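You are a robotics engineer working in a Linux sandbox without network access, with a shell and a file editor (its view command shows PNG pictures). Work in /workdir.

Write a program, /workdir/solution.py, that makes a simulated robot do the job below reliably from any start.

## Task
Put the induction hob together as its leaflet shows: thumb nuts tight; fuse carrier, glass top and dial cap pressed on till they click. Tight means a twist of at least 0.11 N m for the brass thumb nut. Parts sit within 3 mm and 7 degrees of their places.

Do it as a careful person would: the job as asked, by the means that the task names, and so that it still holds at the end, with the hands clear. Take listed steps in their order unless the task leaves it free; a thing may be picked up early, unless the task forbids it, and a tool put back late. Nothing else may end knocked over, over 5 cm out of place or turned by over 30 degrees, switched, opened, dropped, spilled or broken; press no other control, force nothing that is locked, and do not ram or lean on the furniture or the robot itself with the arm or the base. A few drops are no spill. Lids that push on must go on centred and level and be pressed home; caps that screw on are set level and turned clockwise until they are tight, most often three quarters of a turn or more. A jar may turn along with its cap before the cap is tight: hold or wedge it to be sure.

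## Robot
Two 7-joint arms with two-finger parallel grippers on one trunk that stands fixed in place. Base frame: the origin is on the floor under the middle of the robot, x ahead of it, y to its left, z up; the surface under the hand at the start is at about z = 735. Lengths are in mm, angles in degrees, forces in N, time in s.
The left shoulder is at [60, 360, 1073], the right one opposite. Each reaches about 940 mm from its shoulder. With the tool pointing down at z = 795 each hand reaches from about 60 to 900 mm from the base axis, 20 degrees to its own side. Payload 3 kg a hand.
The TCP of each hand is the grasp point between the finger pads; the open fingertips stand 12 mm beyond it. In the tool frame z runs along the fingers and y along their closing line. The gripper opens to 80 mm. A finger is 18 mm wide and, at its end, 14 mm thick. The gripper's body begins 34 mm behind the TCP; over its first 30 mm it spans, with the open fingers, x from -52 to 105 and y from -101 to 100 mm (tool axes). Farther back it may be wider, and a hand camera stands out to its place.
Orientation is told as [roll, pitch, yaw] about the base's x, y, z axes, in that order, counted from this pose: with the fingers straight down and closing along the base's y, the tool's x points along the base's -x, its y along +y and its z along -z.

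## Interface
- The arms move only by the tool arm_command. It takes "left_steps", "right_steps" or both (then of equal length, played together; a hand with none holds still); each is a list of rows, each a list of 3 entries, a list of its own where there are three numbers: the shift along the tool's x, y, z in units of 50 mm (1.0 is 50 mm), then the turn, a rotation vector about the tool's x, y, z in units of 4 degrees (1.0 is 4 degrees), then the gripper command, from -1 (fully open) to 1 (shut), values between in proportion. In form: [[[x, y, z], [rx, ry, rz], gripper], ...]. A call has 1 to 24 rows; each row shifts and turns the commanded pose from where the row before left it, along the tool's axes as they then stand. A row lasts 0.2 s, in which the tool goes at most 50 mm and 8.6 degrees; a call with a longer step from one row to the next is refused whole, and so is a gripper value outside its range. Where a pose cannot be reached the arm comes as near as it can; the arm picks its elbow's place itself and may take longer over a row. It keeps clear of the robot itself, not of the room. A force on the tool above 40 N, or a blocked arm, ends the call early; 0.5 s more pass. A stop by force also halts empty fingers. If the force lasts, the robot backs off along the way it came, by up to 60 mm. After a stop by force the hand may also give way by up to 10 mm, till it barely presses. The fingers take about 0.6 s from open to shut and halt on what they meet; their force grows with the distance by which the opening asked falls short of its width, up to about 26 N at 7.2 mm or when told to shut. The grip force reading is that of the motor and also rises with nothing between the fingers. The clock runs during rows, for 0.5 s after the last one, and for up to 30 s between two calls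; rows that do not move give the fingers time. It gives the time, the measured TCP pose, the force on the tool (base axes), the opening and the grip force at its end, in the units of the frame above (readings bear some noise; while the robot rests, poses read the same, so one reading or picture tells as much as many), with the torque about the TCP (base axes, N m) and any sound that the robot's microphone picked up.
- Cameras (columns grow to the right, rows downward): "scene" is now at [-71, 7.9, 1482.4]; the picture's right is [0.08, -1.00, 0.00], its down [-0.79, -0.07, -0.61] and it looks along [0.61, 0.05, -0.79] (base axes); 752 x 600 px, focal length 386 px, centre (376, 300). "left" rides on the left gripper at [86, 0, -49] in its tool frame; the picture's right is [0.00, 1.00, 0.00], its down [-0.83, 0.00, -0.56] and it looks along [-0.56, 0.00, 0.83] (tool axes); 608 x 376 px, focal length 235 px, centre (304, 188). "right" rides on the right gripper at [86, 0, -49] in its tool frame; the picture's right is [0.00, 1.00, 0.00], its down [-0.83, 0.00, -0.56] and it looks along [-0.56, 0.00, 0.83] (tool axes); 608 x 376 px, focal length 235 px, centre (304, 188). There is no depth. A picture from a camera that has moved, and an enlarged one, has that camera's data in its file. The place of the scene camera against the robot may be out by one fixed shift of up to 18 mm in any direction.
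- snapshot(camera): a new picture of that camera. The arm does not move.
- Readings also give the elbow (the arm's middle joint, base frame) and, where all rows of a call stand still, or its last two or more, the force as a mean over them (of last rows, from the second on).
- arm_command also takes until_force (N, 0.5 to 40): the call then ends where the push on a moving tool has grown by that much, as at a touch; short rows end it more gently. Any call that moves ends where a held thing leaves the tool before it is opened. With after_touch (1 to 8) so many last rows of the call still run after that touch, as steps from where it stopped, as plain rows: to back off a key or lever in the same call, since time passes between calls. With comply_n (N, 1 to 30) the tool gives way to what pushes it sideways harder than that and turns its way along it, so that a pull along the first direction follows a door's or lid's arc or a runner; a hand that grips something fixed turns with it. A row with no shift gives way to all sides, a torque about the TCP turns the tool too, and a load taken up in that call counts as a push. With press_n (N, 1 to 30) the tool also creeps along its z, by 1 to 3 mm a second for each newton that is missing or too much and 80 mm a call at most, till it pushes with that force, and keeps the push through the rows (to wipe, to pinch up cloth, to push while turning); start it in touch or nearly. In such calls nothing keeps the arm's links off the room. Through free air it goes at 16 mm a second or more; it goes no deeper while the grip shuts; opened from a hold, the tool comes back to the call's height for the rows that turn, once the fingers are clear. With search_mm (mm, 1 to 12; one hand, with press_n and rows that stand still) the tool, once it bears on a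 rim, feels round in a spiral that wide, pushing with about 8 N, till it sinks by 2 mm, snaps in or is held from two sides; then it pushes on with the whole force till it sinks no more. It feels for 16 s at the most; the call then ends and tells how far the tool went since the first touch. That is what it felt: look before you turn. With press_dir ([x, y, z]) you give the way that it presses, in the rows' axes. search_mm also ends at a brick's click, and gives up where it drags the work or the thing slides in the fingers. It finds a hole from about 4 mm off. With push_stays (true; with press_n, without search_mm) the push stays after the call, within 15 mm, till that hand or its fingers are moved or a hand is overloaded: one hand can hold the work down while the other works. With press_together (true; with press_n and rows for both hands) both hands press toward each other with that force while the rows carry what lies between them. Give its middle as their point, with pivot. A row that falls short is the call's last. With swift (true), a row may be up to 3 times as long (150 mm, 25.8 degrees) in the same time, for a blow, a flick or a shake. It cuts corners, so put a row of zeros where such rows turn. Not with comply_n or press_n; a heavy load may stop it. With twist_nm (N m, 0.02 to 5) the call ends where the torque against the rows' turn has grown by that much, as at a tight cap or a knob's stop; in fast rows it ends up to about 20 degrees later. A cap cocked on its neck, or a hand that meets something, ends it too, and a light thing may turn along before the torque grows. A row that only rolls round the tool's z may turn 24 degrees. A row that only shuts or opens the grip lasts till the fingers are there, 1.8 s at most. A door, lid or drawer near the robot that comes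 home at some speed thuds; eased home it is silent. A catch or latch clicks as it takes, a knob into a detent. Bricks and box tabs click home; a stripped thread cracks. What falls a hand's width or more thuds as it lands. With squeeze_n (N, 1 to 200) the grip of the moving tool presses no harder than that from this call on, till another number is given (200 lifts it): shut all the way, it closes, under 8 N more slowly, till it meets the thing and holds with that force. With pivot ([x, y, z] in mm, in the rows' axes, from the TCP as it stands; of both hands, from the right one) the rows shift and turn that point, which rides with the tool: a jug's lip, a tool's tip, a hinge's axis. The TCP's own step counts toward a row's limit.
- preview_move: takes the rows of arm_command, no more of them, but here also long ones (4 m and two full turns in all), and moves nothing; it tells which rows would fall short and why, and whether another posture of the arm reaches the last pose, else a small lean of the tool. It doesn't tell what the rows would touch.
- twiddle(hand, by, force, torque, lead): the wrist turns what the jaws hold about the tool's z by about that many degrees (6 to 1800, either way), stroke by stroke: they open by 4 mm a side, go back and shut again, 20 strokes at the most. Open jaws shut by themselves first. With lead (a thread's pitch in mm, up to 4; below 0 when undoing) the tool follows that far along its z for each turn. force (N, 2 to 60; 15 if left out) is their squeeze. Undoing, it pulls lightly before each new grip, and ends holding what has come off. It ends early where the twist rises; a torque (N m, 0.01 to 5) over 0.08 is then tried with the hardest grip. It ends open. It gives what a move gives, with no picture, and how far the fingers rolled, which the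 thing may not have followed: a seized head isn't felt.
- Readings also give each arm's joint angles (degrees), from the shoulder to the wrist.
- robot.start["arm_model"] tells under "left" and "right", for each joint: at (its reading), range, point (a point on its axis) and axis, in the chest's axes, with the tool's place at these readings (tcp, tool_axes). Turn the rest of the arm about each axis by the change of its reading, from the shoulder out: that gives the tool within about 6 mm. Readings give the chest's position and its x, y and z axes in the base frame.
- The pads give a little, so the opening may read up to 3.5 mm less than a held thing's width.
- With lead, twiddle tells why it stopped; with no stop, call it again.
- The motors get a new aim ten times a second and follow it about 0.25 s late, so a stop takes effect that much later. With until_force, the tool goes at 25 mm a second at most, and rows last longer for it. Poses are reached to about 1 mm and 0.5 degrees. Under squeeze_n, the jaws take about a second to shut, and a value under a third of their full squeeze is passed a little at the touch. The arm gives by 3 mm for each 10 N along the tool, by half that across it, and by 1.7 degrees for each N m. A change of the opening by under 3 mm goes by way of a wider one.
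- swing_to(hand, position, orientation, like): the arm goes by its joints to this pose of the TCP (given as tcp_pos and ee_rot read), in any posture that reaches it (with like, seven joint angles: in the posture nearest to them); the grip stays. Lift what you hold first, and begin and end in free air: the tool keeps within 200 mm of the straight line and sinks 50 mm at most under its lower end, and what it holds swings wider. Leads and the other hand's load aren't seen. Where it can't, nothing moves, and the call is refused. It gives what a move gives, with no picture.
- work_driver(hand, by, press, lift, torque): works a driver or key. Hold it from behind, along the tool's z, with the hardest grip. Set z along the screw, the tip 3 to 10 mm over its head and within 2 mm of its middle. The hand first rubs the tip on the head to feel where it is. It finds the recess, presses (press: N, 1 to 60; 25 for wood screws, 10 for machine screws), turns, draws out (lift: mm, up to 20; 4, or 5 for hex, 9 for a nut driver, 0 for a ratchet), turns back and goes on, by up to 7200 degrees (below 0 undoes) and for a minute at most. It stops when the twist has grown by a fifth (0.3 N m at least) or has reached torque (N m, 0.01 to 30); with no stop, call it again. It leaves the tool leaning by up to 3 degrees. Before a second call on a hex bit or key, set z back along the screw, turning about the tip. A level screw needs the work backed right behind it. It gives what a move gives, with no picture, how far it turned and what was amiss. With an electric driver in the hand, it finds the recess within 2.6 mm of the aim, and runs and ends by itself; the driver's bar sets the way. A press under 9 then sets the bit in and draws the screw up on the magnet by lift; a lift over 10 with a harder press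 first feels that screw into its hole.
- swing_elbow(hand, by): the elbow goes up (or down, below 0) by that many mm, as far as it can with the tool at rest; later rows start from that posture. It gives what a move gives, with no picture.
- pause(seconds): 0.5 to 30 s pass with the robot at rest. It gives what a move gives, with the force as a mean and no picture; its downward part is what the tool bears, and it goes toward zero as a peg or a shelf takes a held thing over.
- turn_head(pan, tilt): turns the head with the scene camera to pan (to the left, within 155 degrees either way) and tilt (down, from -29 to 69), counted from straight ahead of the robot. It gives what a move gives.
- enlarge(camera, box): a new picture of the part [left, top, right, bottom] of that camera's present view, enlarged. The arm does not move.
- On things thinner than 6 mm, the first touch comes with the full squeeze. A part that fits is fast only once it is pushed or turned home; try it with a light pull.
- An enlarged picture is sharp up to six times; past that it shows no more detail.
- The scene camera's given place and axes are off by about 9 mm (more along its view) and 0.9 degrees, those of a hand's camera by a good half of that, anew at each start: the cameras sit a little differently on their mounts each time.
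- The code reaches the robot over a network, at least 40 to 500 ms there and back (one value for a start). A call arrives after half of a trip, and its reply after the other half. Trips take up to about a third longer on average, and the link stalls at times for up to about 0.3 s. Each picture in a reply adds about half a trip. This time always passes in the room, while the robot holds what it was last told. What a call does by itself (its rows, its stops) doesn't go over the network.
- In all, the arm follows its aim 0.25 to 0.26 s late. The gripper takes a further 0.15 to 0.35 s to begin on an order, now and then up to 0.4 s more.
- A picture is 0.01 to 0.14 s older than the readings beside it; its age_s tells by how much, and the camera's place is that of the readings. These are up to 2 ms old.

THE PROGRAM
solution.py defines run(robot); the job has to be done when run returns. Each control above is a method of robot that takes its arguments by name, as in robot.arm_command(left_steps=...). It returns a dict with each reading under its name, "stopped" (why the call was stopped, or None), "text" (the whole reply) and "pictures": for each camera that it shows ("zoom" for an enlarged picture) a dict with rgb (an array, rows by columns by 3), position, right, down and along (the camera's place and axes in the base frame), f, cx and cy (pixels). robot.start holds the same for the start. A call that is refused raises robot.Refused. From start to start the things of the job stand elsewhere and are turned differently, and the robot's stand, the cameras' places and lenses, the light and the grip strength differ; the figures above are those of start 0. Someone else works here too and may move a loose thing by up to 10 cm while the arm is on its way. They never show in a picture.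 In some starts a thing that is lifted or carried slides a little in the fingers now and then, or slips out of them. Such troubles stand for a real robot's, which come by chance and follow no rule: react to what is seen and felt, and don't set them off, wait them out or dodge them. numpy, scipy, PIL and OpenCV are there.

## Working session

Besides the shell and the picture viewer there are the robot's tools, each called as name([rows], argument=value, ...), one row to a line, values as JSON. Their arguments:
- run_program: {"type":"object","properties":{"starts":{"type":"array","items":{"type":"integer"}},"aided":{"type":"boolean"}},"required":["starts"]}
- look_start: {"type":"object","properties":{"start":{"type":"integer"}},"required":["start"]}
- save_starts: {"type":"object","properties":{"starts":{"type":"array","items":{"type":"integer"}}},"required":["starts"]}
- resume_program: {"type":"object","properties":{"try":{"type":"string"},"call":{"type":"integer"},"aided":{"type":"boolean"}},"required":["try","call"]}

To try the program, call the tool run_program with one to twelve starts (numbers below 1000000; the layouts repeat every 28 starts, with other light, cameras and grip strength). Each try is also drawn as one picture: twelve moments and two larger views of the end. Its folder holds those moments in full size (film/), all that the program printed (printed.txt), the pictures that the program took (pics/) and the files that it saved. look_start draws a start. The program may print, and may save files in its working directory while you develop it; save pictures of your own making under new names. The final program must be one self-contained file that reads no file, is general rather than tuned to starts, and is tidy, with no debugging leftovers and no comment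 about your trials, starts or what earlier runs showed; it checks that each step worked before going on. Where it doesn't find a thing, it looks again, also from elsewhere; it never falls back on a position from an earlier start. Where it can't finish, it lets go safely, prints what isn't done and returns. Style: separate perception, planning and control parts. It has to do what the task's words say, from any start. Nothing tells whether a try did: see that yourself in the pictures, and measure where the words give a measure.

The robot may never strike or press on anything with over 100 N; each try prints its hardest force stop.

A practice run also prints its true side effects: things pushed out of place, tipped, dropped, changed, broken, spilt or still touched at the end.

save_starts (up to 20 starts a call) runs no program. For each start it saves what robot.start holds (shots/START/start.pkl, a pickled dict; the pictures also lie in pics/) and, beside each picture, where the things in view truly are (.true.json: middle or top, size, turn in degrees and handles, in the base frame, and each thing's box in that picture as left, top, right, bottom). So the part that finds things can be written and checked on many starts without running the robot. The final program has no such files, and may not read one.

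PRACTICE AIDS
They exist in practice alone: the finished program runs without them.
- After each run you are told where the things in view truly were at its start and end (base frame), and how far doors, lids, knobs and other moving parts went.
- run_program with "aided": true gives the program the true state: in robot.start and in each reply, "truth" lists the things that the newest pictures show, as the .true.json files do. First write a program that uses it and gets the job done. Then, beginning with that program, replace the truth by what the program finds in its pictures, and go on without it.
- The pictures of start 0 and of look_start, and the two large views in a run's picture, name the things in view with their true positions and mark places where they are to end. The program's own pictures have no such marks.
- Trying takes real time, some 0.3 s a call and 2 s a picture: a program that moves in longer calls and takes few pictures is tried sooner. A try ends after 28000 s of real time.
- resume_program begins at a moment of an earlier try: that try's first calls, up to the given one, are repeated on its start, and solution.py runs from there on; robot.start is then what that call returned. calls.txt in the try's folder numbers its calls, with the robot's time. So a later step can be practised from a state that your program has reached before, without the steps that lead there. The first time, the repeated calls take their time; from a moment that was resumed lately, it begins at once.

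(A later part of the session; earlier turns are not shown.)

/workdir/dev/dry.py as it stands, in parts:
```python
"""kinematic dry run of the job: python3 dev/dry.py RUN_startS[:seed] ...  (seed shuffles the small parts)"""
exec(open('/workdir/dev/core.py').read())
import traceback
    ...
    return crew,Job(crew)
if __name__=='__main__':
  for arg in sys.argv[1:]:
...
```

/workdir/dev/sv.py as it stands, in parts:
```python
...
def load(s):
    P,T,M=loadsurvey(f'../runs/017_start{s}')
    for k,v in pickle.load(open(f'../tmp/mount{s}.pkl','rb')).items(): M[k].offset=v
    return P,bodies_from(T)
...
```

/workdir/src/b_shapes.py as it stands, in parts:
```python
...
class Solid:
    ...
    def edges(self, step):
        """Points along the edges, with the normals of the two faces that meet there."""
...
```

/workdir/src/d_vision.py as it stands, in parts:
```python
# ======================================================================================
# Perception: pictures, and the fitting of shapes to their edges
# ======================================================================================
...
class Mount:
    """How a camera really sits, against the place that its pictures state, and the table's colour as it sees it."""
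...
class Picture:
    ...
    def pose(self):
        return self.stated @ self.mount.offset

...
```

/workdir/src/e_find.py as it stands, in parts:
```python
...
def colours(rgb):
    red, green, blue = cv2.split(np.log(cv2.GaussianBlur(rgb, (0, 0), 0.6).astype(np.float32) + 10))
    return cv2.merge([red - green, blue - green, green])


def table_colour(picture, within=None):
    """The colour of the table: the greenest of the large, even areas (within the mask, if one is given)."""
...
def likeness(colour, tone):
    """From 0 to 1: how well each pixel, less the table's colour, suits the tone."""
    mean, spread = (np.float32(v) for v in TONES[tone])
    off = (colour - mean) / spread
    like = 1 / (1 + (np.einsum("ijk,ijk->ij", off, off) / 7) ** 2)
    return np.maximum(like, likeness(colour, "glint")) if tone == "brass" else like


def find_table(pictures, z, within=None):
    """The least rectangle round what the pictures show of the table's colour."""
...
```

View /workdir/runs/032_start134/film.png

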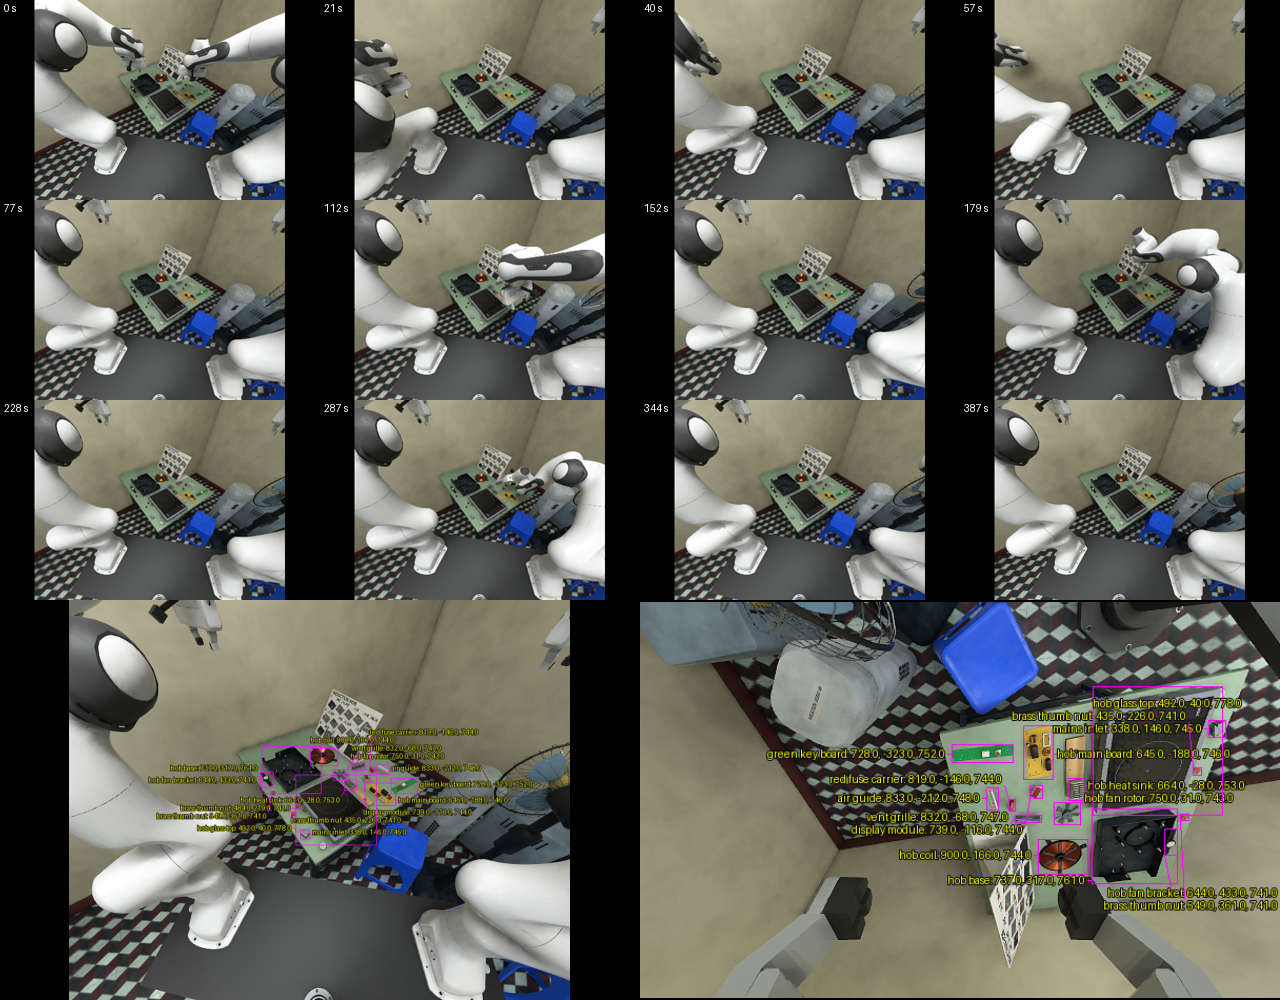

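```bash
cd /workdir; dmesg 2>/dev/null | grep -i -E "oom|killed" | tail -3 | cut -c1-200; cat runs/032_start136/printed.txt | head -3; ls shots | wc -l; ls shots/*/start.pkl | wc -l; cat > tmp/tb.py <<'E'
exec(open('/workdir/dev/core.py').read())
def scenes():
    for f in sorted(glob.glob('/workdir/shots/*/start.pkl'),key=lambda f:int(f.split('/')[-2])):
        try: d=pickle.load(open(f,'rb'))
        except Exception: continue
        yield int(f.split('/')[-2]),d['pictures']
    for f in sorted(glob.glob('/workdir/runs/03[2-9]*/pics/000_scene.png')):
        if os.path.exists(f[:-3]+'json'):
            yield int(f.split('start')[1].split('/')[0]),{c:dict(json.load(open(f.replace('scene',c)[:-3]+'json')),rgb=cv2.imread(f.replace('scene',c))[...,::-1].copy()) for c in('scene','left','right')}
if __name__=='__main__':
    out=[]
    for s,P in scenes():
        t=find_table([Picture(P['scene'],Mount())],735); out.append(f'{s}:{2*t.half[0]:.0f}x{2*t.half[1]:.0f}')
    print(*out)
E
python3 tmp/tb.py; for s in 131 132 133 135 138 139 140; do python3 -c "
import json,numpy as np; t=json.load(open('/workdir/runs/032_start$s/s_survey.json'))['table']; print($s,np.round(np.array(t[0])[:2,3]),np.round(2*np.array(t[1])),end='; ')"; done
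```

```text
32
32
0:880x761 1:898x749 2:913x777 3:915x757 4:917x783 5:900x788 6:849x751 7:876x775 8:893x775 9:870x738 10:900x758 11:925x789 12:951x796 13:885x746 14:918x790 15:923x780 16:910x780 17:899x778 18:894x770 19:902x769 20:903x774 21:911x772 22:934x798 23:910x769 24:923x794 25:899x764 26:898x771 27:888x775 28:886x762 29:942x774 30:860x735 31:893x754 131:874x747 132:901x769 133:894x783 134:10789x16436 135:879x742 136:867x757 137:907x759 138:895x801 139:889x765 140:899x783
131 [794. 124.] [887. 754.]; 132 [763. 156.] [894. 774.]; 133 [793. 123.] [886. 754.]; 135 [798. 192.] [895. 766.]; 138 [794. 124.] [889. 763.]; 139 [795. 123.] [885. 759.]; 140 [761. 156.] [891. 771.]; 
```

View /workdir/runs/032_start134/pics/000_scene.png

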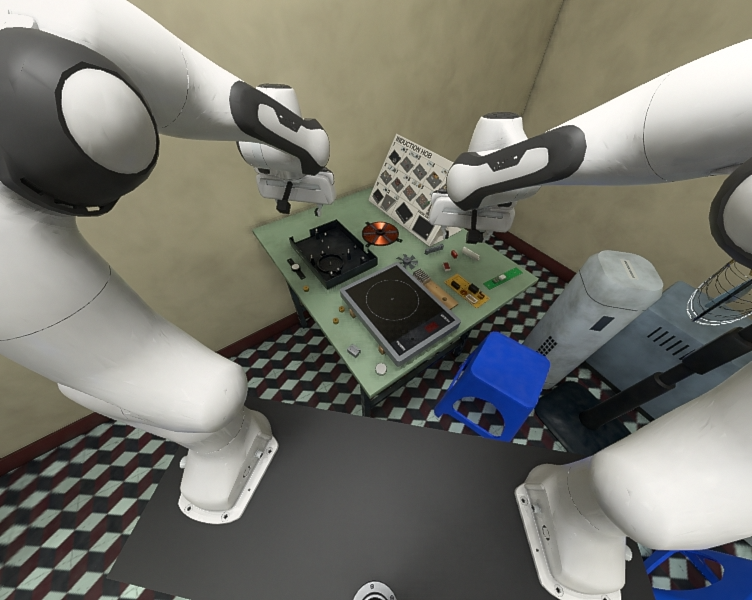

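```bash
cd /workdir && cat tmp/tb.py && sed -n 1,200p src/e_find.py
```

```text
exec(open('/workdir/dev/core.py').read())
def scenes():
    for f in sorted(glob.glob('/workdir/shots/*/start.pkl'),key=lambda f:int(f.split('/')[-2])):
        try: d=pickle.load(open(f,'rb'))
        except Exception: continue
        yield int(f.split('/')[-2]),d['pictures']
    for f in sorted(glob.glob('/workdir/runs/03[2-9]*/pics/000_scene.png')):
        if os.path.exists(f[:-3]+'json'):
            yield int(f.split('start')[1].split('/')[0]),{c:dict(json.load(open(f.replace('scene',c)[:-3]+'json')),rgb=cv2.imread(f.replace('scene',c))[...,::-1].copy()) for c in('scene','left','right')}
if __name__=='__main__':
    out=[]
    for s,P in scenes():
        t=find_table([Picture(P['scene'],Mount())],735); out.append(f'{s}:{2*t.half[0]:.0f}x{2*t.half[1]:.0f}')
    print(*out)


# ======================================================================================
# Perception: finding the table and the things on it by colour and silhouette
# ======================================================================================

@dataclass(eq=False)
class Table:
    """The table top: a rectangle whose x axis points away from the robot."""
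    pose: np.ndarray
    half: np.ndarray

    @property
    def z(self):
        return self.pose[2, 3]

    def outline(self, margin=0.0, far=None):
        x, y = self.half + margin
        back = x if far is None else self.half[0] + far
        return apply(self.pose, [(-x, -y, 0), (back, -y, 0), (back, y, 0), (-x, y, 0)])

    def inset(self, points):
        """How far each point lies inside the table's edge."""
        return (self.half - np.abs(apply(inverse(self.pose), points)[..., :2])).min(-1)

    def grid(self, step, inset=0.0):
        xs, ys = (spaced(inset - half, half - inset, step) for half in self.half)
        return apply(self.pose, [(x, y, 0) for x in xs for y in ys])


# Mean and spread of each tone's log(red / green), log(blue / green) and log(green), less the table's.
TONES = {"table": ((0, 0, -0.15), (0.022, 0.035, 0.45)),
         "dark": ((0.09, 0.15, -1.35), (0.08, 0.10, 0.42)), "glass": ((0.13, 0.15, -0.8), (0.05, 0.07, 0.8)),
         "grey": ((0.09, 0.17, -0.38), (0.035, 0.05, 0.36)), "metal": ((0.14, 0.11, -0.15), (0.04, 0.05, 0.42)),
         "white": ((0.14, 0.10, 0.15), (0.04, 0.05, 0.25)), "print": ((0.15, 0.10, -0.1), (0.05, 0.07, 0.7)),
         "brass": ((0.27, -0.5, -0.25), (0.09, 0.26, 0.45)), "yellow": ((0.31, -0.55, -0.05), (0.06, 0.25, 0.3)),
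         "copper": ((0.9, -0.4, -1.25), (0.28, 0.25, 0.5)), "red": ((0.72, 0.06, -0.8), (0.26, 0.09, 0.45)),
         "glint": ((0.13, -0.18, 0.5), (0.06, 0.13, 0.2)),
         "green": ((-0.85, -0.43, -0.15), (0.32, 0.15, 0.3)), "wood": ((0.38, -0.22, -0.15), (0.08, 0.12, 0.42))}
VIVID = ("copper", "yellow", "green")
LABELS = {tone: index for index, tone in enumerate([*TONES, "hole"])}


def colours(rgb):
    red, green, blue = cv2.split(np.log(cv2.GaussianBlur(rgb, (0, 0), 0.6).astype(np.float32) + 10))
    return cv2.merge([red - green, blue - green, green])


def table_colour(picture, within=None):
    """The colour of the table: the greenest of the large, even areas (within the mask, if one is given)."""
    colour = colours(picture.rgb)
    rough = cv2.morphologyEx(colour, cv2.MORPH_GRADIENT, np.ones((5, 5)))
    even = (rough[..., 2] < 0.15) & (colour[..., 2] > 3.9) & (True if within is None else within)
    values = colour[even]
    if len(values) < 200:
        return None
    counts, *edges = np.histogram2d(values[:, 0], values[:, 1], 100, [(-0.5, 0.5)] * 2)
    counts = ndimage.gaussian_filter(counts, 1.2)
    peaks = np.argwhere((counts == ndimage.maximum_filter(counts, 7)) & (counts > 0.04 * counts.max()))
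    hue = min(edges[0][peaks] + 0.005, key=lambda peak: peak[0] + 0.3 * peak[1])
    return np.median(values[np.abs(values[:, :2] - hue).max(1) < 0.03], axis=0)


def likeness(colour, tone):
    """From 0 to 1: how well each pixel, less the table's colour, suits the tone."""
    mean, spread = (np.float32(v) for v in TONES[tone])
    off = (colour - mean) / spread
    like = 1 / (1 + (np.einsum("ijk,ijk->ij", off, off) / 7) ** 2)
    return np.maximum(like, likeness(colour, "glint")) if tone == "brass" else like


def find_table(pictures, z, within=None):
    """The least rectangle round what the pictures show of the table's colour."""
    points = []
    for picture in pictures:
        area = None if within is None else area_of(picture, within.outline(60))
        colour = table_colour(picture, area)
        if colour is None:
            continue
        mask = (likeness(colours(picture.rgb) - colour, "table") > 0.4) & (True if area is None else area)
        mask = cv2.morphologyEx(mask.astype(np.uint8), cv2.MORPH_OPEN, np.ones((5, 5)))
        _, labels, stats, _ = cv2.connectedComponentsWithStats(mask)
        pixels = np.argwhere((mask > 0) & (stats[labels, cv2.CC_STAT_AREA] > 700))[::3, ::-1]
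        points.append(picture.on_plane(pixels, z)[:, :2])
    centre, size, angle = cv2.minAreaRect(np.vstack(points).astype(np.float32))
    quarter = max(range(4), key=lambda k: heading(angle + 90 * k)[:2] @ centre)
    return Table(flat_pose(*centre, z, angle + 90 * quarter), np.roll(size, quarter) / 2)


def area_of(picture, corners):
    """The pixels that show a flat polygon."""
    mask = np.zeros(picture.rgb.shape[:2], np.uint8)
    rim = np.linspace(corners, np.roll(corners, 1, 0), 30).reshape(-1, 3)
    rim = rim[apply(inverse(picture.pose), rim)[:, 2] > 20]
    if len(rim):
        fill(mask, picture.project(rim).clip(-9e3, 9e3), 1)
    return mask > 0


def fill(image, pixels, value):
    cv2.fillConvexPoly(image, cv2.convexHull((pixels * 8 + 0.5).astype(np.int32)), value, shift=3)


def paint(image, picture, bodies, corner=(0, 0), shrink=1):
    """Draws the tones of the bodies into a picture of labels, the lowest solids first."""
    solids = []
    for body in bodies:
        points = apply(body.pose, body.shape.corners)
        pixels = picture.project(points) / shrink - corner
        facing = body.pose[:3, 2] @ unit(picture.eye - body.centre)
        for solid, part in zip(body.shape.solids, body.shape.parts):
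            top = body.pose[2, 3] + np.sign(facing) * solid.pose[2, 3] + solid.half[2] + 0.1 * solid.flat
            solids.append((top if abs(facing) > 0.25 else points[part, 2].max(), pixels[part], solid.tone))
    for _, pixels, tone in sorted(solids, key=lambda solid: solid[0]):
        fill(image, pixels - 0.5 * unit(pixels - pixels.mean(0)), LABELS[tone])
    return image


class Evidence:
    """What the colours of one picture say, given the table and the bodies that are already known."""

    def __init__(self, picture, table, known=()):
        self.picture = picture
        self.hidden = cv2.dilate(paint(np.zeros(picture.rgb.shape[:2], np.uint8), picture, picture.screens),
                                 np.ones((7, 7))) > 0
        self.on_table = area_of(picture, table.outline(-3)) & ~self.hidden
        bare = self.on_table & (paint(np.zeros(self.hidden.shape, np.uint8), picture, known) == 0)
        colour = table_colour(picture, bare)
        if colour is not None and (bare.mean() > 0.1 or picture.mount.table is None):
            picture.mount.table = colour
        self.colour = colours(picture.rgb) - (picture.mount.table if picture.mount.table is not None else (0, 0, 5))
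        plain = cv2.morphologyEx(np.uint8((likeness(self.colour, "table") > 0.6) & self.on_table), cv2.MORPH_OPEN, np.ones((5, 5)))
        border = self.on_table & ~area_of(picture, table.outline(-25))
        if plain.any():
            fill(plain, np.argwhere(plain)[:, ::-1], 1)
        self.on_table &= ~border | (plain > 0)
        self.explain(known)

    def explain(self, known):
        labels = paint(np.zeros(self.hidden.shape, np.uint8), self.picture, known)
        explained = np.where(self.on_table | (labels > 0), 0, 0.6).astype(np.float32)
        for tone, label in LABELS.items():
            near = cv2.dilate((labels == label).astype(np.uint8), np.ones((3, 3))) > 0
            if near.any():
                explained = np.maximum(explained, near * likeness(self.colour, tone if tone in TONES else "dark"))
        self.odd, self.layers = np.where(self.hidden, 0, 1 - explained), {}

    def layer(self, tone, shrink=1):
        """For each pixel: how much better a thing of this tone would explain it; for no tone, how odd it is."""
        if (tone, shrink) not in self.layers:
            if shrink > 1:
                layer = cv2.blur(self.layer(tone), (shrink, shrink))[::shrink, ::shrink].copy()
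            elif tone is None:
                layer = self.odd
            else:
                like = likeness(self.colour, tone)
                layer = np.where(self.hidden, 0, like * self.odd - (1 - like) * (1 - 0.8 * self.odd))
            self.layers[tone, shrink] = layer
        return self.layers[tone, shrink]

    def size(self, shape, point):
        """About how many pixels a shape spans at a point."""
        depth = max(apply(inverse(self.picture.pose), point)[2], 20)
        return np.sqrt(np.prod((shape.high - shape.low)[:2])) * self.picture.focal / depth

    def match(self, bodies, reach):
        """Slides each silhouette by up to a share of its radius: its best score, at most 1, and the body there."""
        shape, middle = bodies[0].shape, self.picture.project(bodies[0].centre)
        size = self.size(shape, bodies[0].centre)
        shrink = int(np.ceil(size / 30))
        reach = int(reach * shape.radius / np.sqrt(np.prod((shape.high - shape.low)[:2])) * size / shrink) + 1
        hulls = self.picture.project(np.vstack([apply(body.pose, shape.hull) for body in bodies]))
        side = fft.next_fast_len(int(2 * (min(np.abs(hulls - middle).max() / shrink, 80) + reach + 4)), real=True)
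        corner = np.round(middle / shrink - side / 2)
        window = np.float32([[1, 0, -corner[0]], [0, 1, -corner[1]]])
        spectra = fft.rfft2([cv2.warpAffine(self.layer(tone, shrink), window, (side, side), flags=cv2.INTER_NEAREST)
                             for tone in [None, *shape.tones]])
        found = []
        for body in bodies:
            labels = paint(np.zeros((side, side), np.uint8), self.picture, [body], corner, shrink)
            inside = np.sign(labels)
            ring = cv2.dilate(inside, np.ones((7, 7))) - cv2.dilate(inside, np.ones((3, 3)))
            weights = np.float32([ring * (-0.5 * inside.sum() / max(ring.sum(), 1)), *(labels == LABELS[t] for t in shape.tones)])
            scores = fft.irfft2((spectra * fft.rfft2(weights).conj()).sum(0), (side, side)) / max(inside.sum(), 1)
            _, score, _, at = cv2.minMaxLoc(np.roll(scores, (reach, reach), (0, 1))[:2 * reach + 1, :2 * reach + 1])
            moved = self.picture.on_plane(middle + shrink * np.subtract(at, reach), body.centre[2])
            found.append((score, Body(body.kind, shifted(body.pose, moved - self.picture.on_plane(middle, body.centre[2])))))
        return found

    def spots(self, shape, z):
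        """Points at the height z near which the colours suit the shape, each with its promise."""
        size = self.size(shape, self.picture.on_plane(np.array(self.hidden.shape[::-1]) / 2, z))
        shrink = int(np.ceil(size / 16))
        tones = [tone for tone in shape.tones if tone in VIVID] or shape.tones
        suits = np.max([self.layer(tone, shrink) for tone in tones], axis=0).clip(0)
        suits = cv2.GaussianBlur(suits, (0, 0), size / shrink / 3) - 0.6 * cv2.GaussianBlur(suits, (0, 0), size / shrink)
        suits *= cv2.dilate(np.uint8(self.on_table), np.ones((9, 9)))[::shrink, ::shrink]
        peaks = np.argwhere((suits > 0.1) & (suits == cv2.dilate(suits, np.ones((11, 11)))))
        return [(suits[row, column], self.picture.on_plane((shrink * column, shrink * row), z)) for row, column in peaks]
```

```bash
cd /workdir && cat src/l_look.py
```

```text
# ======================================================================================
# Control: looking with the hands' cameras
# ======================================================================================

class Crew:
    """The two hands and what they know. One hand works at a time, while the other waits aside."""
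    TABLE_HEIGHT, TALLEST = 735.0, 280.0

    def __init__(self, robot):
        self.link = Link(robot)
        self.hands = [Hand(self.link, side) for side in ("left", "right")]
        self.reaches = [hand.reach for hand in self.hands]
        self.scene = Scene(find_table([Picture(robot.start["pictures"]["scene"], Mount())], self.TABLE_HEIGHT))
        self.scene.bodies += [Body("column", pose_of(reach.shoulder - 360 * UP)) for reach in self.reaches]
        self.surveyed = False
        self._relief = None, None

    def relief(self, *without):
        bodies = self.scene.without(*without, *(hand.load for hand in self.hands if hand.load))
        state = [self.surveyed, self.scene.table, *(np.round(b.pose[:3] * (100, 100, 100, 2)).tobytes() for b in bodies)]
        if state != self._relief[0]:
            self._relief = state, Relief(self.scene.table, bodies, 0 if self.surveyed else self.TALLEST)
        return self._relief[1]

    def park(self, hand):
        sign = hand.reach.sign
        aside = hand.reach.from_polar((550, -12 * sign, self.TABLE_HEIGHT + 600, 0, 0, 33 * sign))
        if distance(hand.tool, aside) > 40:
            hand.asked = 80.0
            hand.travel(aside, self.relief())
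        if hand.wound:
            with contextlib.suppress(Trouble):
                hand.swing(aside, hand.reach.solve(aside), self.relief())

    def use(self, reach):
        """The hand of that arm, once the other one is out of its way."""
        for hand in self.hands:
            if hand.reach is not reach:
                self.park(hand)
        hand = self.hands[self.reaches.index(reach)]
        if hand.wound and not hand.load:
            self.park(hand)
        return hand

    def view(self, point, far, hands=None, **options):
        """Brings the hand that can do it best to look at a point; None if neither can."""
        for _ in range(3):
            plans = [(plan_view(hand.reach, point, far, self.relief(), hand.tool, **options), hand) for hand in hands or self.hands]
            plans = [(plan.cost + hand.reach.span(point) / 400, plan.tool, hand) for plan, hand in plans if plan]
            if not plans:
                break
            _, tool, hand = min(plans, key=lambda plan: plan[0])
            self.use(hand.reach).asked = 80.0
            try:
                hand.travel(tool, self.relief())
                return hand
            except Trouble:
                hand.reach.barred.append(tool)
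        return None


class Finder:
    """Looks for the things that are missing or have been moved."""

    def __init__(self, crew):
        self.crew, self.scene = crew, crew.scene

    def overview(self, **options):
        """Pictures of the whole table from high above."""
        crew, points, pictures = self.crew, [], []
        for point in self.scene.table.grid(330):
            reach = min(crew.reaches, key=lambda arm: arm.span(point))
            point = point - max(0.0, reach.span(point) - 800) * unit((point - reach.shoulder) * (1, 1, 0))
            if all(np.linalg.norm(point - other) > 130 for _, other in points):
                points.append((crew.reaches.index(reach), point))
        for side, point in sorted(points, key=lambda item: (item[0], item[1][0])):
            hand = crew.view(point, 400, [crew.hands[side]], **options)
            if hand:
                pictures.append(hand.snapshot())
        return pictures

    def search(self, pictures):
        """Adds the missing parts that the pictures show, with a close look at the small and the doubtful ones."""
        scene = self.scene
        evidences = [Evidence(picture, scene.table) for picture in pictures]
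        merits = recognise(scene.missing(), evidences, scene.bodies, scene.floor, least=0.2)
        sure = [body for body in merits if merits[body] > 0.55 and body.shape.radius > 38]
        scene.bodies += sure
        spots = [body.centre for body in merits if body not in sure]
        spots += [apply(body.pose, (x, 0, 16)) for body in scene.bodies if body.kind == "rack" for x in (0, -55, 55)]
        inspected = []
        for spot in (spots + odd_spots(evidences, scene.table, scene.bodies))[:22]:
            if scene.missing() and not scene.explains(spot) and all(np.linalg.norm(spot - other) > 25 for other in inspected):
                inspected.append(spot)
                scene.bodies += self.inspect(spot, scene.missing(), scene.bodies)

    def inspect(self, spot, kinds, known, far=190, about=60, sought=None, again=True):
        """The things of these kinds that a close look at a spot shows, with their merits.

        One at the picture's edge gets a look of its own. A thing that is sought after it was lost may lie in any way.
        """
        hand = self.crew.view(spot, far)
        if hand is None:
            return {}
        picture, floor = hand.pictures(spot[None], about)[-1], functools.partial(self.scene.floor, body=sought)
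        ways = tumbles if sought and sought.tumbled else attitudes
        found = recognise(kinds, [Evidence(picture, self.scene.table)], known, floor, ways, 0.35)
        whole = {body: found[body] for body in found if picture.shows(body.cloud).mean() > (0.9 if again else 0.6)}
        for body in found:
            if again and body not in whole:
                others = self.inspect(body.centre, [body.kind], [*known, *whole], far, about, sought, False)
                whole |= {b: others[b] for b in others if np.linalg.norm(b.centre - body.centre) < body.shape.radius + 10}
        return whole

    def inspect_all_round(self, spot, body, kind, known, about):
        """Looks at a spot from four sides for a part that may lie on others, then closer at what it finds: {body: merit}."""
        radius, evidences = SHAPES[kind].radius, []
        for angle in range(45, 360, 90):
            hand = self.crew.view(spot + 60 * heading(angle), 190 + radius + about / 4)
            if hand:
                evidences.append(Evidence(hand.pictures(spot[None], about)[-1], self.scene.table))
        found = recognise_propped(kind, evidences, known, functools.partial(self.scene.floor, body=body))
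        best = max(found, key=found.get, default=None)
        if best and found[best] > 0.15 and about > radius + 40:
            found |= self.inspect_all_round(best.centre, body, kind, known, radius + 25)
        return found

    def confirm(self, body, pictures):
        """Fits a thing at rest anew, before it is touched."""
        scene = self.scene
        found = (tipped(body.pose) and scene.refit(body, pictures, LYING, least=0.75)
                 or scene.refit(body, pictures, scene.belief(body), (6, 3, 1.5, 0.7, 0.4), 0.58, scene.variants(body)))
        if not (body.tumbled and scene.reconsider(body, pictures) or found):
            raise Lost(body)
        if scene.ground(body):
            scene.refit(body, pictures, NUDGED, (1.5, 0.7, 0.4))
        if body.tumbled and body.kind == "nut" and wrong_way_round(body, pictures[-1]):
            body.pose = turned_over(body.kind, body.pose)

    def track(self, body, hand):
        """Sees where a thing has come to rest after that hand has left it."""
        try:
            self.confirm(body, hand.pictures(body.cloud, 12))
        except Lost:
            self.find_again(body, body.centre)

    def follow(self, carrier, pictures):
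        """Fits the base, or the glass on it, anew if the pictures show it; it may have been nudged."""
        scene, before = self.scene, carrier.pose
        borne, pose = scene.trial(carrier, before, pictures, NUDGED)
        if borne > 0.7 and distance(pose, before) < 0.8:
            scene.move(carrier, pose)
        elif borne:
            starts = [shifted(before, 12 * heading(angle)) for angle in range(0, 360, 90) if borne < 0.6]
            if not (scene.refit(carrier, pictures, NUDGED, (10, 5, 2.5, 1.2, 0.5), max(borne - 0.02, 0.58), starts)
                    or scene.refit(carrier, pictures, ROCKED, (4, 2, 1, 0.5), max(borne + 0.1, 0.62))):
                if borne < 0.52:
                    raise Lost(scene.first("base"))
                scene.move(carrier, pose)

    def find_again(self, body, near):
        """Looks for a thing, with all that rides on it, in ever wider circles; the longer it looks, the less it asks."""
        scene, kind = self.scene, body.kind
        scene.parents.pop(body, None)
        under = [scene.first("glass")] if kind == "base" and scene.floor(near, body) > scene.table.z + 40 else []
        known, radius = scene.without(body, *under), body.shape.radius
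        if len(scene.family(body)) > 1:
            kind, SHAPES["assembly"] = "assembly", scene.whole(body)

        def looks():
            middle, far = np.array([*near[:2], scene.floor(near, body) + 10]), 300 if radius > 100 else 210
            yield self.inspect(middle, [kind], known, far + 35, 200, body)
            yield self.inspect_all_round(middle, body, kind, known, 180) if radius < 150 else {}
            yield from (self.inspect(middle + 85 * heading(a), [kind], known, far, 110, body) for a in range(45, 360, 90))
            evidences = [Evidence(picture, scene.table) for picture in self.overview()]
            likely = recognise([kind], evidences, known, functools.partial(scene.floor, body=body), least=0.2)
            spots = [other.centre for other in likely] + odd_spots(evidences, scene.table, known)
            yield from (self.inspect(spot, [kind], known, 190 + radius, 60 + radius, body) for spot in spots[:10])
            for spot in [scene.first("base").centre, *spots[:3]] if radius < 150 else ():
                yield self.inspect_all_round(spot, body, kind, known, 170)

        merits = {}
        for count, found in enumerate(looks()):
            merits |= found
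            best = max(merits, key=merits.get, default=None)
            if best and merits[best] > (0.56 if count == 0 else max(0.35, 0.5 - 0.015 * count)):
                scene.move(body, best.pose)
                if not scene.ground(body):
                    body.upset()
                return
            if count:
                body.upset()
        raise Missing(body.kind)


class Survey:
    """Finds the table and everything on it, and calibrates the hands' cameras on the way."""

    def __init__(self, crew):
        self.crew, self.pictures = crew, []

    def run(self):
        crew, scene = self.crew, self.crew.scene
        for hand in crew.hands:
            picture = hand.snapshot()
            calibrate_on_fingers(hand.enlarge(picture, picture.screens[0].cloud))
        self.pictures = Finder(crew).overview(lowest=scene.table.z + crew.TALLEST + 45)
        scene.table = find_table(self.pictures, scene.table.z, scene.table)
        evidences = [Evidence(picture, scene.table) for picture in self.pictures]
        for kind, height in (("glass", SHAPES["rest"].high[2]), ("base", 0)):
            found = recognise([kind], evidences, scene.bodies, lambda _: scene.table.z + height, least=0.15)
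            if not found:
                raise Missing(kind)
            scene.bodies += found
        for evidence in evidences:
            evidence.explain(scene.bodies)
        leaflet = find_leaflet(evidences, scene.table)
        if leaflet:
            fit({leaflet: LYING}, self.pictures, scene.bodies, (6, 3, 1.5))
            scene.bodies.append(leaflet)
        crew.surveyed = True
        self.calibrate()
        scene.bodies.append(Body("rest", raised(scene.first("glass").pose, -SHAPES["rest"].high[2])))
        scene.bodies += recognise(["coil", "main board", "key board", "rack"], evidences, scene.bodies, scene.floor)
        Finder(crew).search(self.pictures[:len(evidences)])

    def calibrate(self):
        """Each hand looks at the glass from several sides; that fixes its camera's mount and the table's height."""
        crew, scene = self.crew, self.crew.scene
        glass, base = scene.first("glass"), scene.first("base")
        for hand in crew.hands:
            for facing, far, along, slant in ((90, 290, 0, 14), (0, 200, 60, 0), (0, 270, 0, 42), (-90, 290, -60, 28), (-150, 220, 0, 0)):
                if crew.view(apply(glass.pose, (along, 0, 30)), far, [hand], facing=-hand.reach.sign * facing, slant=slant):
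                    self.pictures.append(hand.snapshot())
        calibrate_on_glass(glass, base, self.pictures, scene.bodies, [hand.mount for hand in crew.hands])
        scene.table.pose[2, 3] = glass.pose[2, 3] - SHAPES["rest"].high[2]
```

```bash
cd /workdir && ls shots | wc -l && cat > tmp/tb2.py <<'E'
exec(open('/workdir/tmp/tb.py').read().split("if __name__")[0])
for s,P in scenes():
    pic=Picture(P['scene'],Mount())
    c=table_colour(pic)
    colour = colours(pic.rgb)
    rough = cv2.morphologyEx(colour, cv2.MORPH_GRADIENT, np.ones((5, 5)))
    even = (rough[..., 2] < 0.15) & (colour[..., 2] > 3.9)
    values=colour[even]
    counts, *edges = np.histogram2d(values[:, 0], values[:, 1], 100, [(-0.5, 0.5)] * 2)
    counts = ndimage.gaussian_filter(counts, 1.2)
    peaks = np.argwhere((counts == ndimage.maximum_filter(counts, 7)) & (counts > 0.04 * counts.max()))
    t=find_table([pic],735)
    print(s,np.round(c,2),[(tuple(np.round(edges[0][p]+.005,2).tolist()),int(counts[tuple(p)])) for p in peaks],np.round(t.pose[:2,3]),np.round(2*t.half), round(np.degrees(np.arctan2(t.pose[1,0],t.pose[0,0]))))
    if s==134:
        mask=(likeness(colour-c,'table')>0.4)
        im=pic.rgb.copy(); im[mask]=(255,0,255)
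        cv2.imwrite('/workdir/tmp/m134.png',np.hstack([pic.rgb,im])[...,::-1])
E
python3 tmp/tb2.py
```

```text
32
0 [-0.16 -0.2   5.04] [((-0.15, -0.2), 1084), ((-0.15, 0.08), 375), ((-0.02, -0.02), 5557), ((0.02, -0.18), 6074)] [744. 137.] [880. 761.] 45
1 [-0.14 -0.18  4.91] [((-0.14, -0.18), 683), ((-0.14, 0.12), 417), ((-0.02, 0.02), 7879), ((0.03, -0.15), 5922)] [ 732. -151.] [898. 749.] 1
2 [-0.12 -0.22  4.95] [((-0.12, -0.21), 417), ((0.0, -0.02), 8498), ((0.05, -0.2), 6851)] [ 751. -489.] [913. 777.] 0
3 [-0.16 -0.2   4.97] [((-0.15, -0.2), 790), ((-0.15, 0.09), 396), ((-0.02, -0.01), 6939), ((0.02, -0.18), 5336)] [ 763. -192.] [915. 757.] -1
4 [-0.15 -0.2   5.12] [((-0.16, 0.12), 339), ((-0.14, -0.2), 483), ((-0.02, 0.0), 7000), ((0.02, -0.18), 6008)] [805. 146.] [917. 783.] 45
5 [-0.2  -0.17  5.03] [((-0.2, -0.16), 635), ((-0.2, 0.12), 335), ((-0.06, 0.02), 4560), ((-0.02, -0.14), 6639)] [800. 106.] [900. 788.] 46
6 [-0.21 -0.12  4.85] [((-0.21, 0.19), 275), ((-0.2, -0.12), 668), ((-0.08, 0.08), 4850), ((-0.03, -0.09), 4651)] [714. 120.] [849. 751.] 45
7 [-0.18 -0.19  4.99] [((-0.18, -0.2), 451), ((-0.04, 0.0), 7089), ((-0.01, -0.18), 4894)] [761. 149.] [876. 775.] 45
8 [-0.14 -0.18  4.88] [((-0.14, -0.18), 535), ((-0.14, 0.14), 382), ((-0.02, 0.02), 7474), ((0.03, -0.15), 5040)] [846. 190.] [893. 775.] 44
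9 [-0.19 -0.14  4.84] [((-0.18, -0.14), 626), ((-0.18, 0.14), 474), ((-0.04, 0.04), 6331), ((-0.01, -0.14), 6383)] [ 666. -213.] [870. 738.] 0
10 [-0.18 -0.21  4.91] [((-0.18, -0.21), 387), ((-0.18, 0.09), 378), ((-0.04, -0.01), 5750), ((0.0, -0.2), 5380)] [790. 268.] [900. 758.] 45
11 [-0.14 -0.27  4.96] [((-0.14, -0.26), 368), ((-0.02, -0.03), 3763), ((0.0, -0.08), 4630), ((0.02, -0.21), 4104)] [831. 121.] [925. 789.] 45
12 [-0.17 -0.16  5.07] [((-0.16, -0.15), 406), ((-0.03, 0.03), 7665), ((0.0, -0.14), 4555)] [848. 143.] [951. 796.] 46
13 [-0.24 -0.15  5.04] [((-0.24, -0.14), 687), ((-0.24, 0.15), 457), ((-0.1, 0.05), 6899), ((-0.08, -0.12), 5661)] [ 682. -217.] [885. 746.] 0
14 [-0.18 -0.1   5.21] [((-0.18, -0.1), 733), ((-0.18, 0.18), 347), ((-0.06, 0.08), 4373), ((-0.01, -0.09), 5280), ((0.0, 0.0), 3083)] [814. 165.] [918. 790.] 45
15 [-0.18 -0.19  4.9 ] [((-0.18, -0.18), 650), ((-0.18, 0.12), 415), ((-0.04, 0.0), 6706), ((-0.01, -0.16), 5945)] [820. 127.] [923. 780.] 45
16 [-0.17 -0.18  4.98] [((-0.16, -0.18), 571), ((-0.03, 0.03), 5686), ((0.0, -0.14), 6161)] [833. 101.] [910. 780.] 44
17 [-0.18 -0.15  4.92] [((-0.18, -0.15), 667), ((-0.16, 0.12), 290), ((-0.03, 0.03), 6622), ((0.0, -0.14), 5942)] [763. 163.] [899. 778.] 46
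18 [-0.15 -0.26  5.02] [((-0.16, 0.04), 318), ((-0.15, -0.26), 352), ((-0.02, -0.06), 7189), ((0.02, -0.24), 6198)] [797. 195.] [894. 770.] 46
19 [-0.17 -0.16  4.97] [((-0.18, -0.15), 779), ((-0.16, 0.12), 283), ((-0.03, 0.03), 6516), ((0.0, -0.14), 5701)] [805. 123.] [902. 769.] 44
20 [-0.2  -0.2   4.89] [((-0.2, -0.2), 568), ((-0.06, 0.0), 7740), ((-0.02, -0.18), 5346)] [762. 163.] [903. 774.] 45
21 [-0.2  -0.16  4.96] [((-0.2, -0.16), 381), ((-0.06, 0.03), 6310), ((-0.03, -0.14), 5987)] [823. 135.] [911. 772.] 46
22 [-0.18 -0.16  5.06] [((-0.18, 0.14), 361), ((-0.18, -0.16), 457), ((-0.06, 0.03), 8242), ((-0.02, -0.14), 5354)] [841. 117.] [934. 798.] 45
23 [-0.14 -0.18  5.  ] [((-0.14, -0.18), 486), ((-0.14, 0.1), 391), ((-0.02, 0.0), 6141), ((0.03, -0.16), 6279)] [793. 206.] [910. 769.] 46
24 [-0.22 -0.18  4.96] [((-0.21, -0.18), 411), ((-0.08, 0.0), 7503), ((-0.06, -0.15), 5252)] [827. 130.] [923. 794.] 45
25 [-0.16 -0.16  5.1 ] [((-0.16, -0.15), 632), ((-0.15, 0.1), 495), ((-0.02, 0.0), 4483), ((0.0, -0.15), 8285)] [763. 249.] [899. 764.] 46
26 [-0.17 -0.18  5.1 ] [((-0.16, -0.18), 442), ((-0.16, 0.12), 353), ((-0.03, 0.02), 8038), ((0.0, -0.16), 6195)] [797. 125.] [898. 771.] 45
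27 [-0.14 -0.19  5.  ] [((-0.16, 0.14), 290), ((-0.14, -0.18), 657), ((-0.01, 0.0), 5420), ((0.02, -0.14), 5135)] [781. 136.] [888. 775.] 45
28 [-0.2  -0.17  5.06] [((-0.2, -0.16), 799), ((-0.2, 0.12), 379), ((-0.06, 0.02), 5949), ((-0.03, -0.15), 4001), ((0.0, 0.0), 1429)] [765. 160.] [886. 762.] 46
29 [-0.18 -0.18  5.06] [((-0.18, -0.18), 546), ((-0.18, 0.12), 416), ((-0.04, 0.02), 6756), ((-0.02, -0.14), 6015)] [ 769. -180.] [942. 774.] 0
30 [-0.17 -0.18  4.91] [((-0.16, -0.18), 566), ((-0.15, 0.09), 326), ((-0.12, -0.06), 305), ((-0.02, 0.0), 6401), ((0.0, -0.16), 6660)] [ 736. -458.] [860. 735.] 0
31 [-0.24 -0.11  4.85] [((-0.24, -0.1), 611), ((-0.24, 0.18), 401), ((-0.09, 0.07), 5332), ((-0.06, -0.09), 6730)] [ 756. -184.] [893. 754.] 0
131 [-0.16 -0.22  4.98] [((-0.15, -0.21), 416), ((-0.02, -0.02), 8201), ((0.02, -0.2), 7471)] [786. 122.] [874. 747.] 45
132 [-0.21 -0.17  5.01] [((-0.22, 0.12), 302), ((-0.21, -0.18), 724), ((-0.08, 0.02), 6703), ((-0.04, -0.14), 5885)] [774. 183.] [901. 769.] 46
133 [-0.11 -0.26  4.88] [((-0.12, -0.26), 621), ((-0.12, 0.05), 405), ((0.02, -0.06), 7297), ((0.06, -0.22), 5656)] [785. 104.] [894. 783.] 46
134 [ 0.04 -0.2   4.94] [((0.0, -0.02), 11173), ((0.05, -0.2), 5464)] [5660. -815.] [10789. 16436.] 9
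135 [-0.14 -0.18  5.01] [((-0.14, -0.18), 504), ((-0.01, 0.0), 7404), ((0.03, -0.15), 6574)] [788. 192.] [879. 742.] 45
136 [-0.18 -0.22  4.97] [((-0.18, -0.21), 478), ((-0.04, -0.02), 5830), ((-0.01, -0.2), 4568)] [780. 107.] [867. 757.] 45
137 [-0.16 -0.17  5.15] [((-0.16, -0.16), 683), ((-0.16, 0.1), 444), ((-0.03, 0.02), 5295), ((0.0, -0.15), 5745)] [785. 244.] [907. 759.] 46
138 [-0.24 -0.06  5.11] [((-0.24, -0.06), 678), ((-0.24, 0.21), 381), ((-0.1, 0.08), 3891), ((-0.06, -0.06), 7109)] [802.  98.] [895. 801.] 45
139 [-0.18 -0.18  5.06] [((-0.18, -0.18), 362), ((-0.06, 0.03), 6801), ((-0.02, -0.14), 6150)] [794. 107.] [889. 765.] 45
140 [-0.17 -0.2   5.  ] [((-0.16, -0.2), 406), ((-0.16, 0.09), 295), ((-0.03, -0.01), 6828), ((0.0, -0.18), 6226)] [768. 148.] [899. 783.] 45
```

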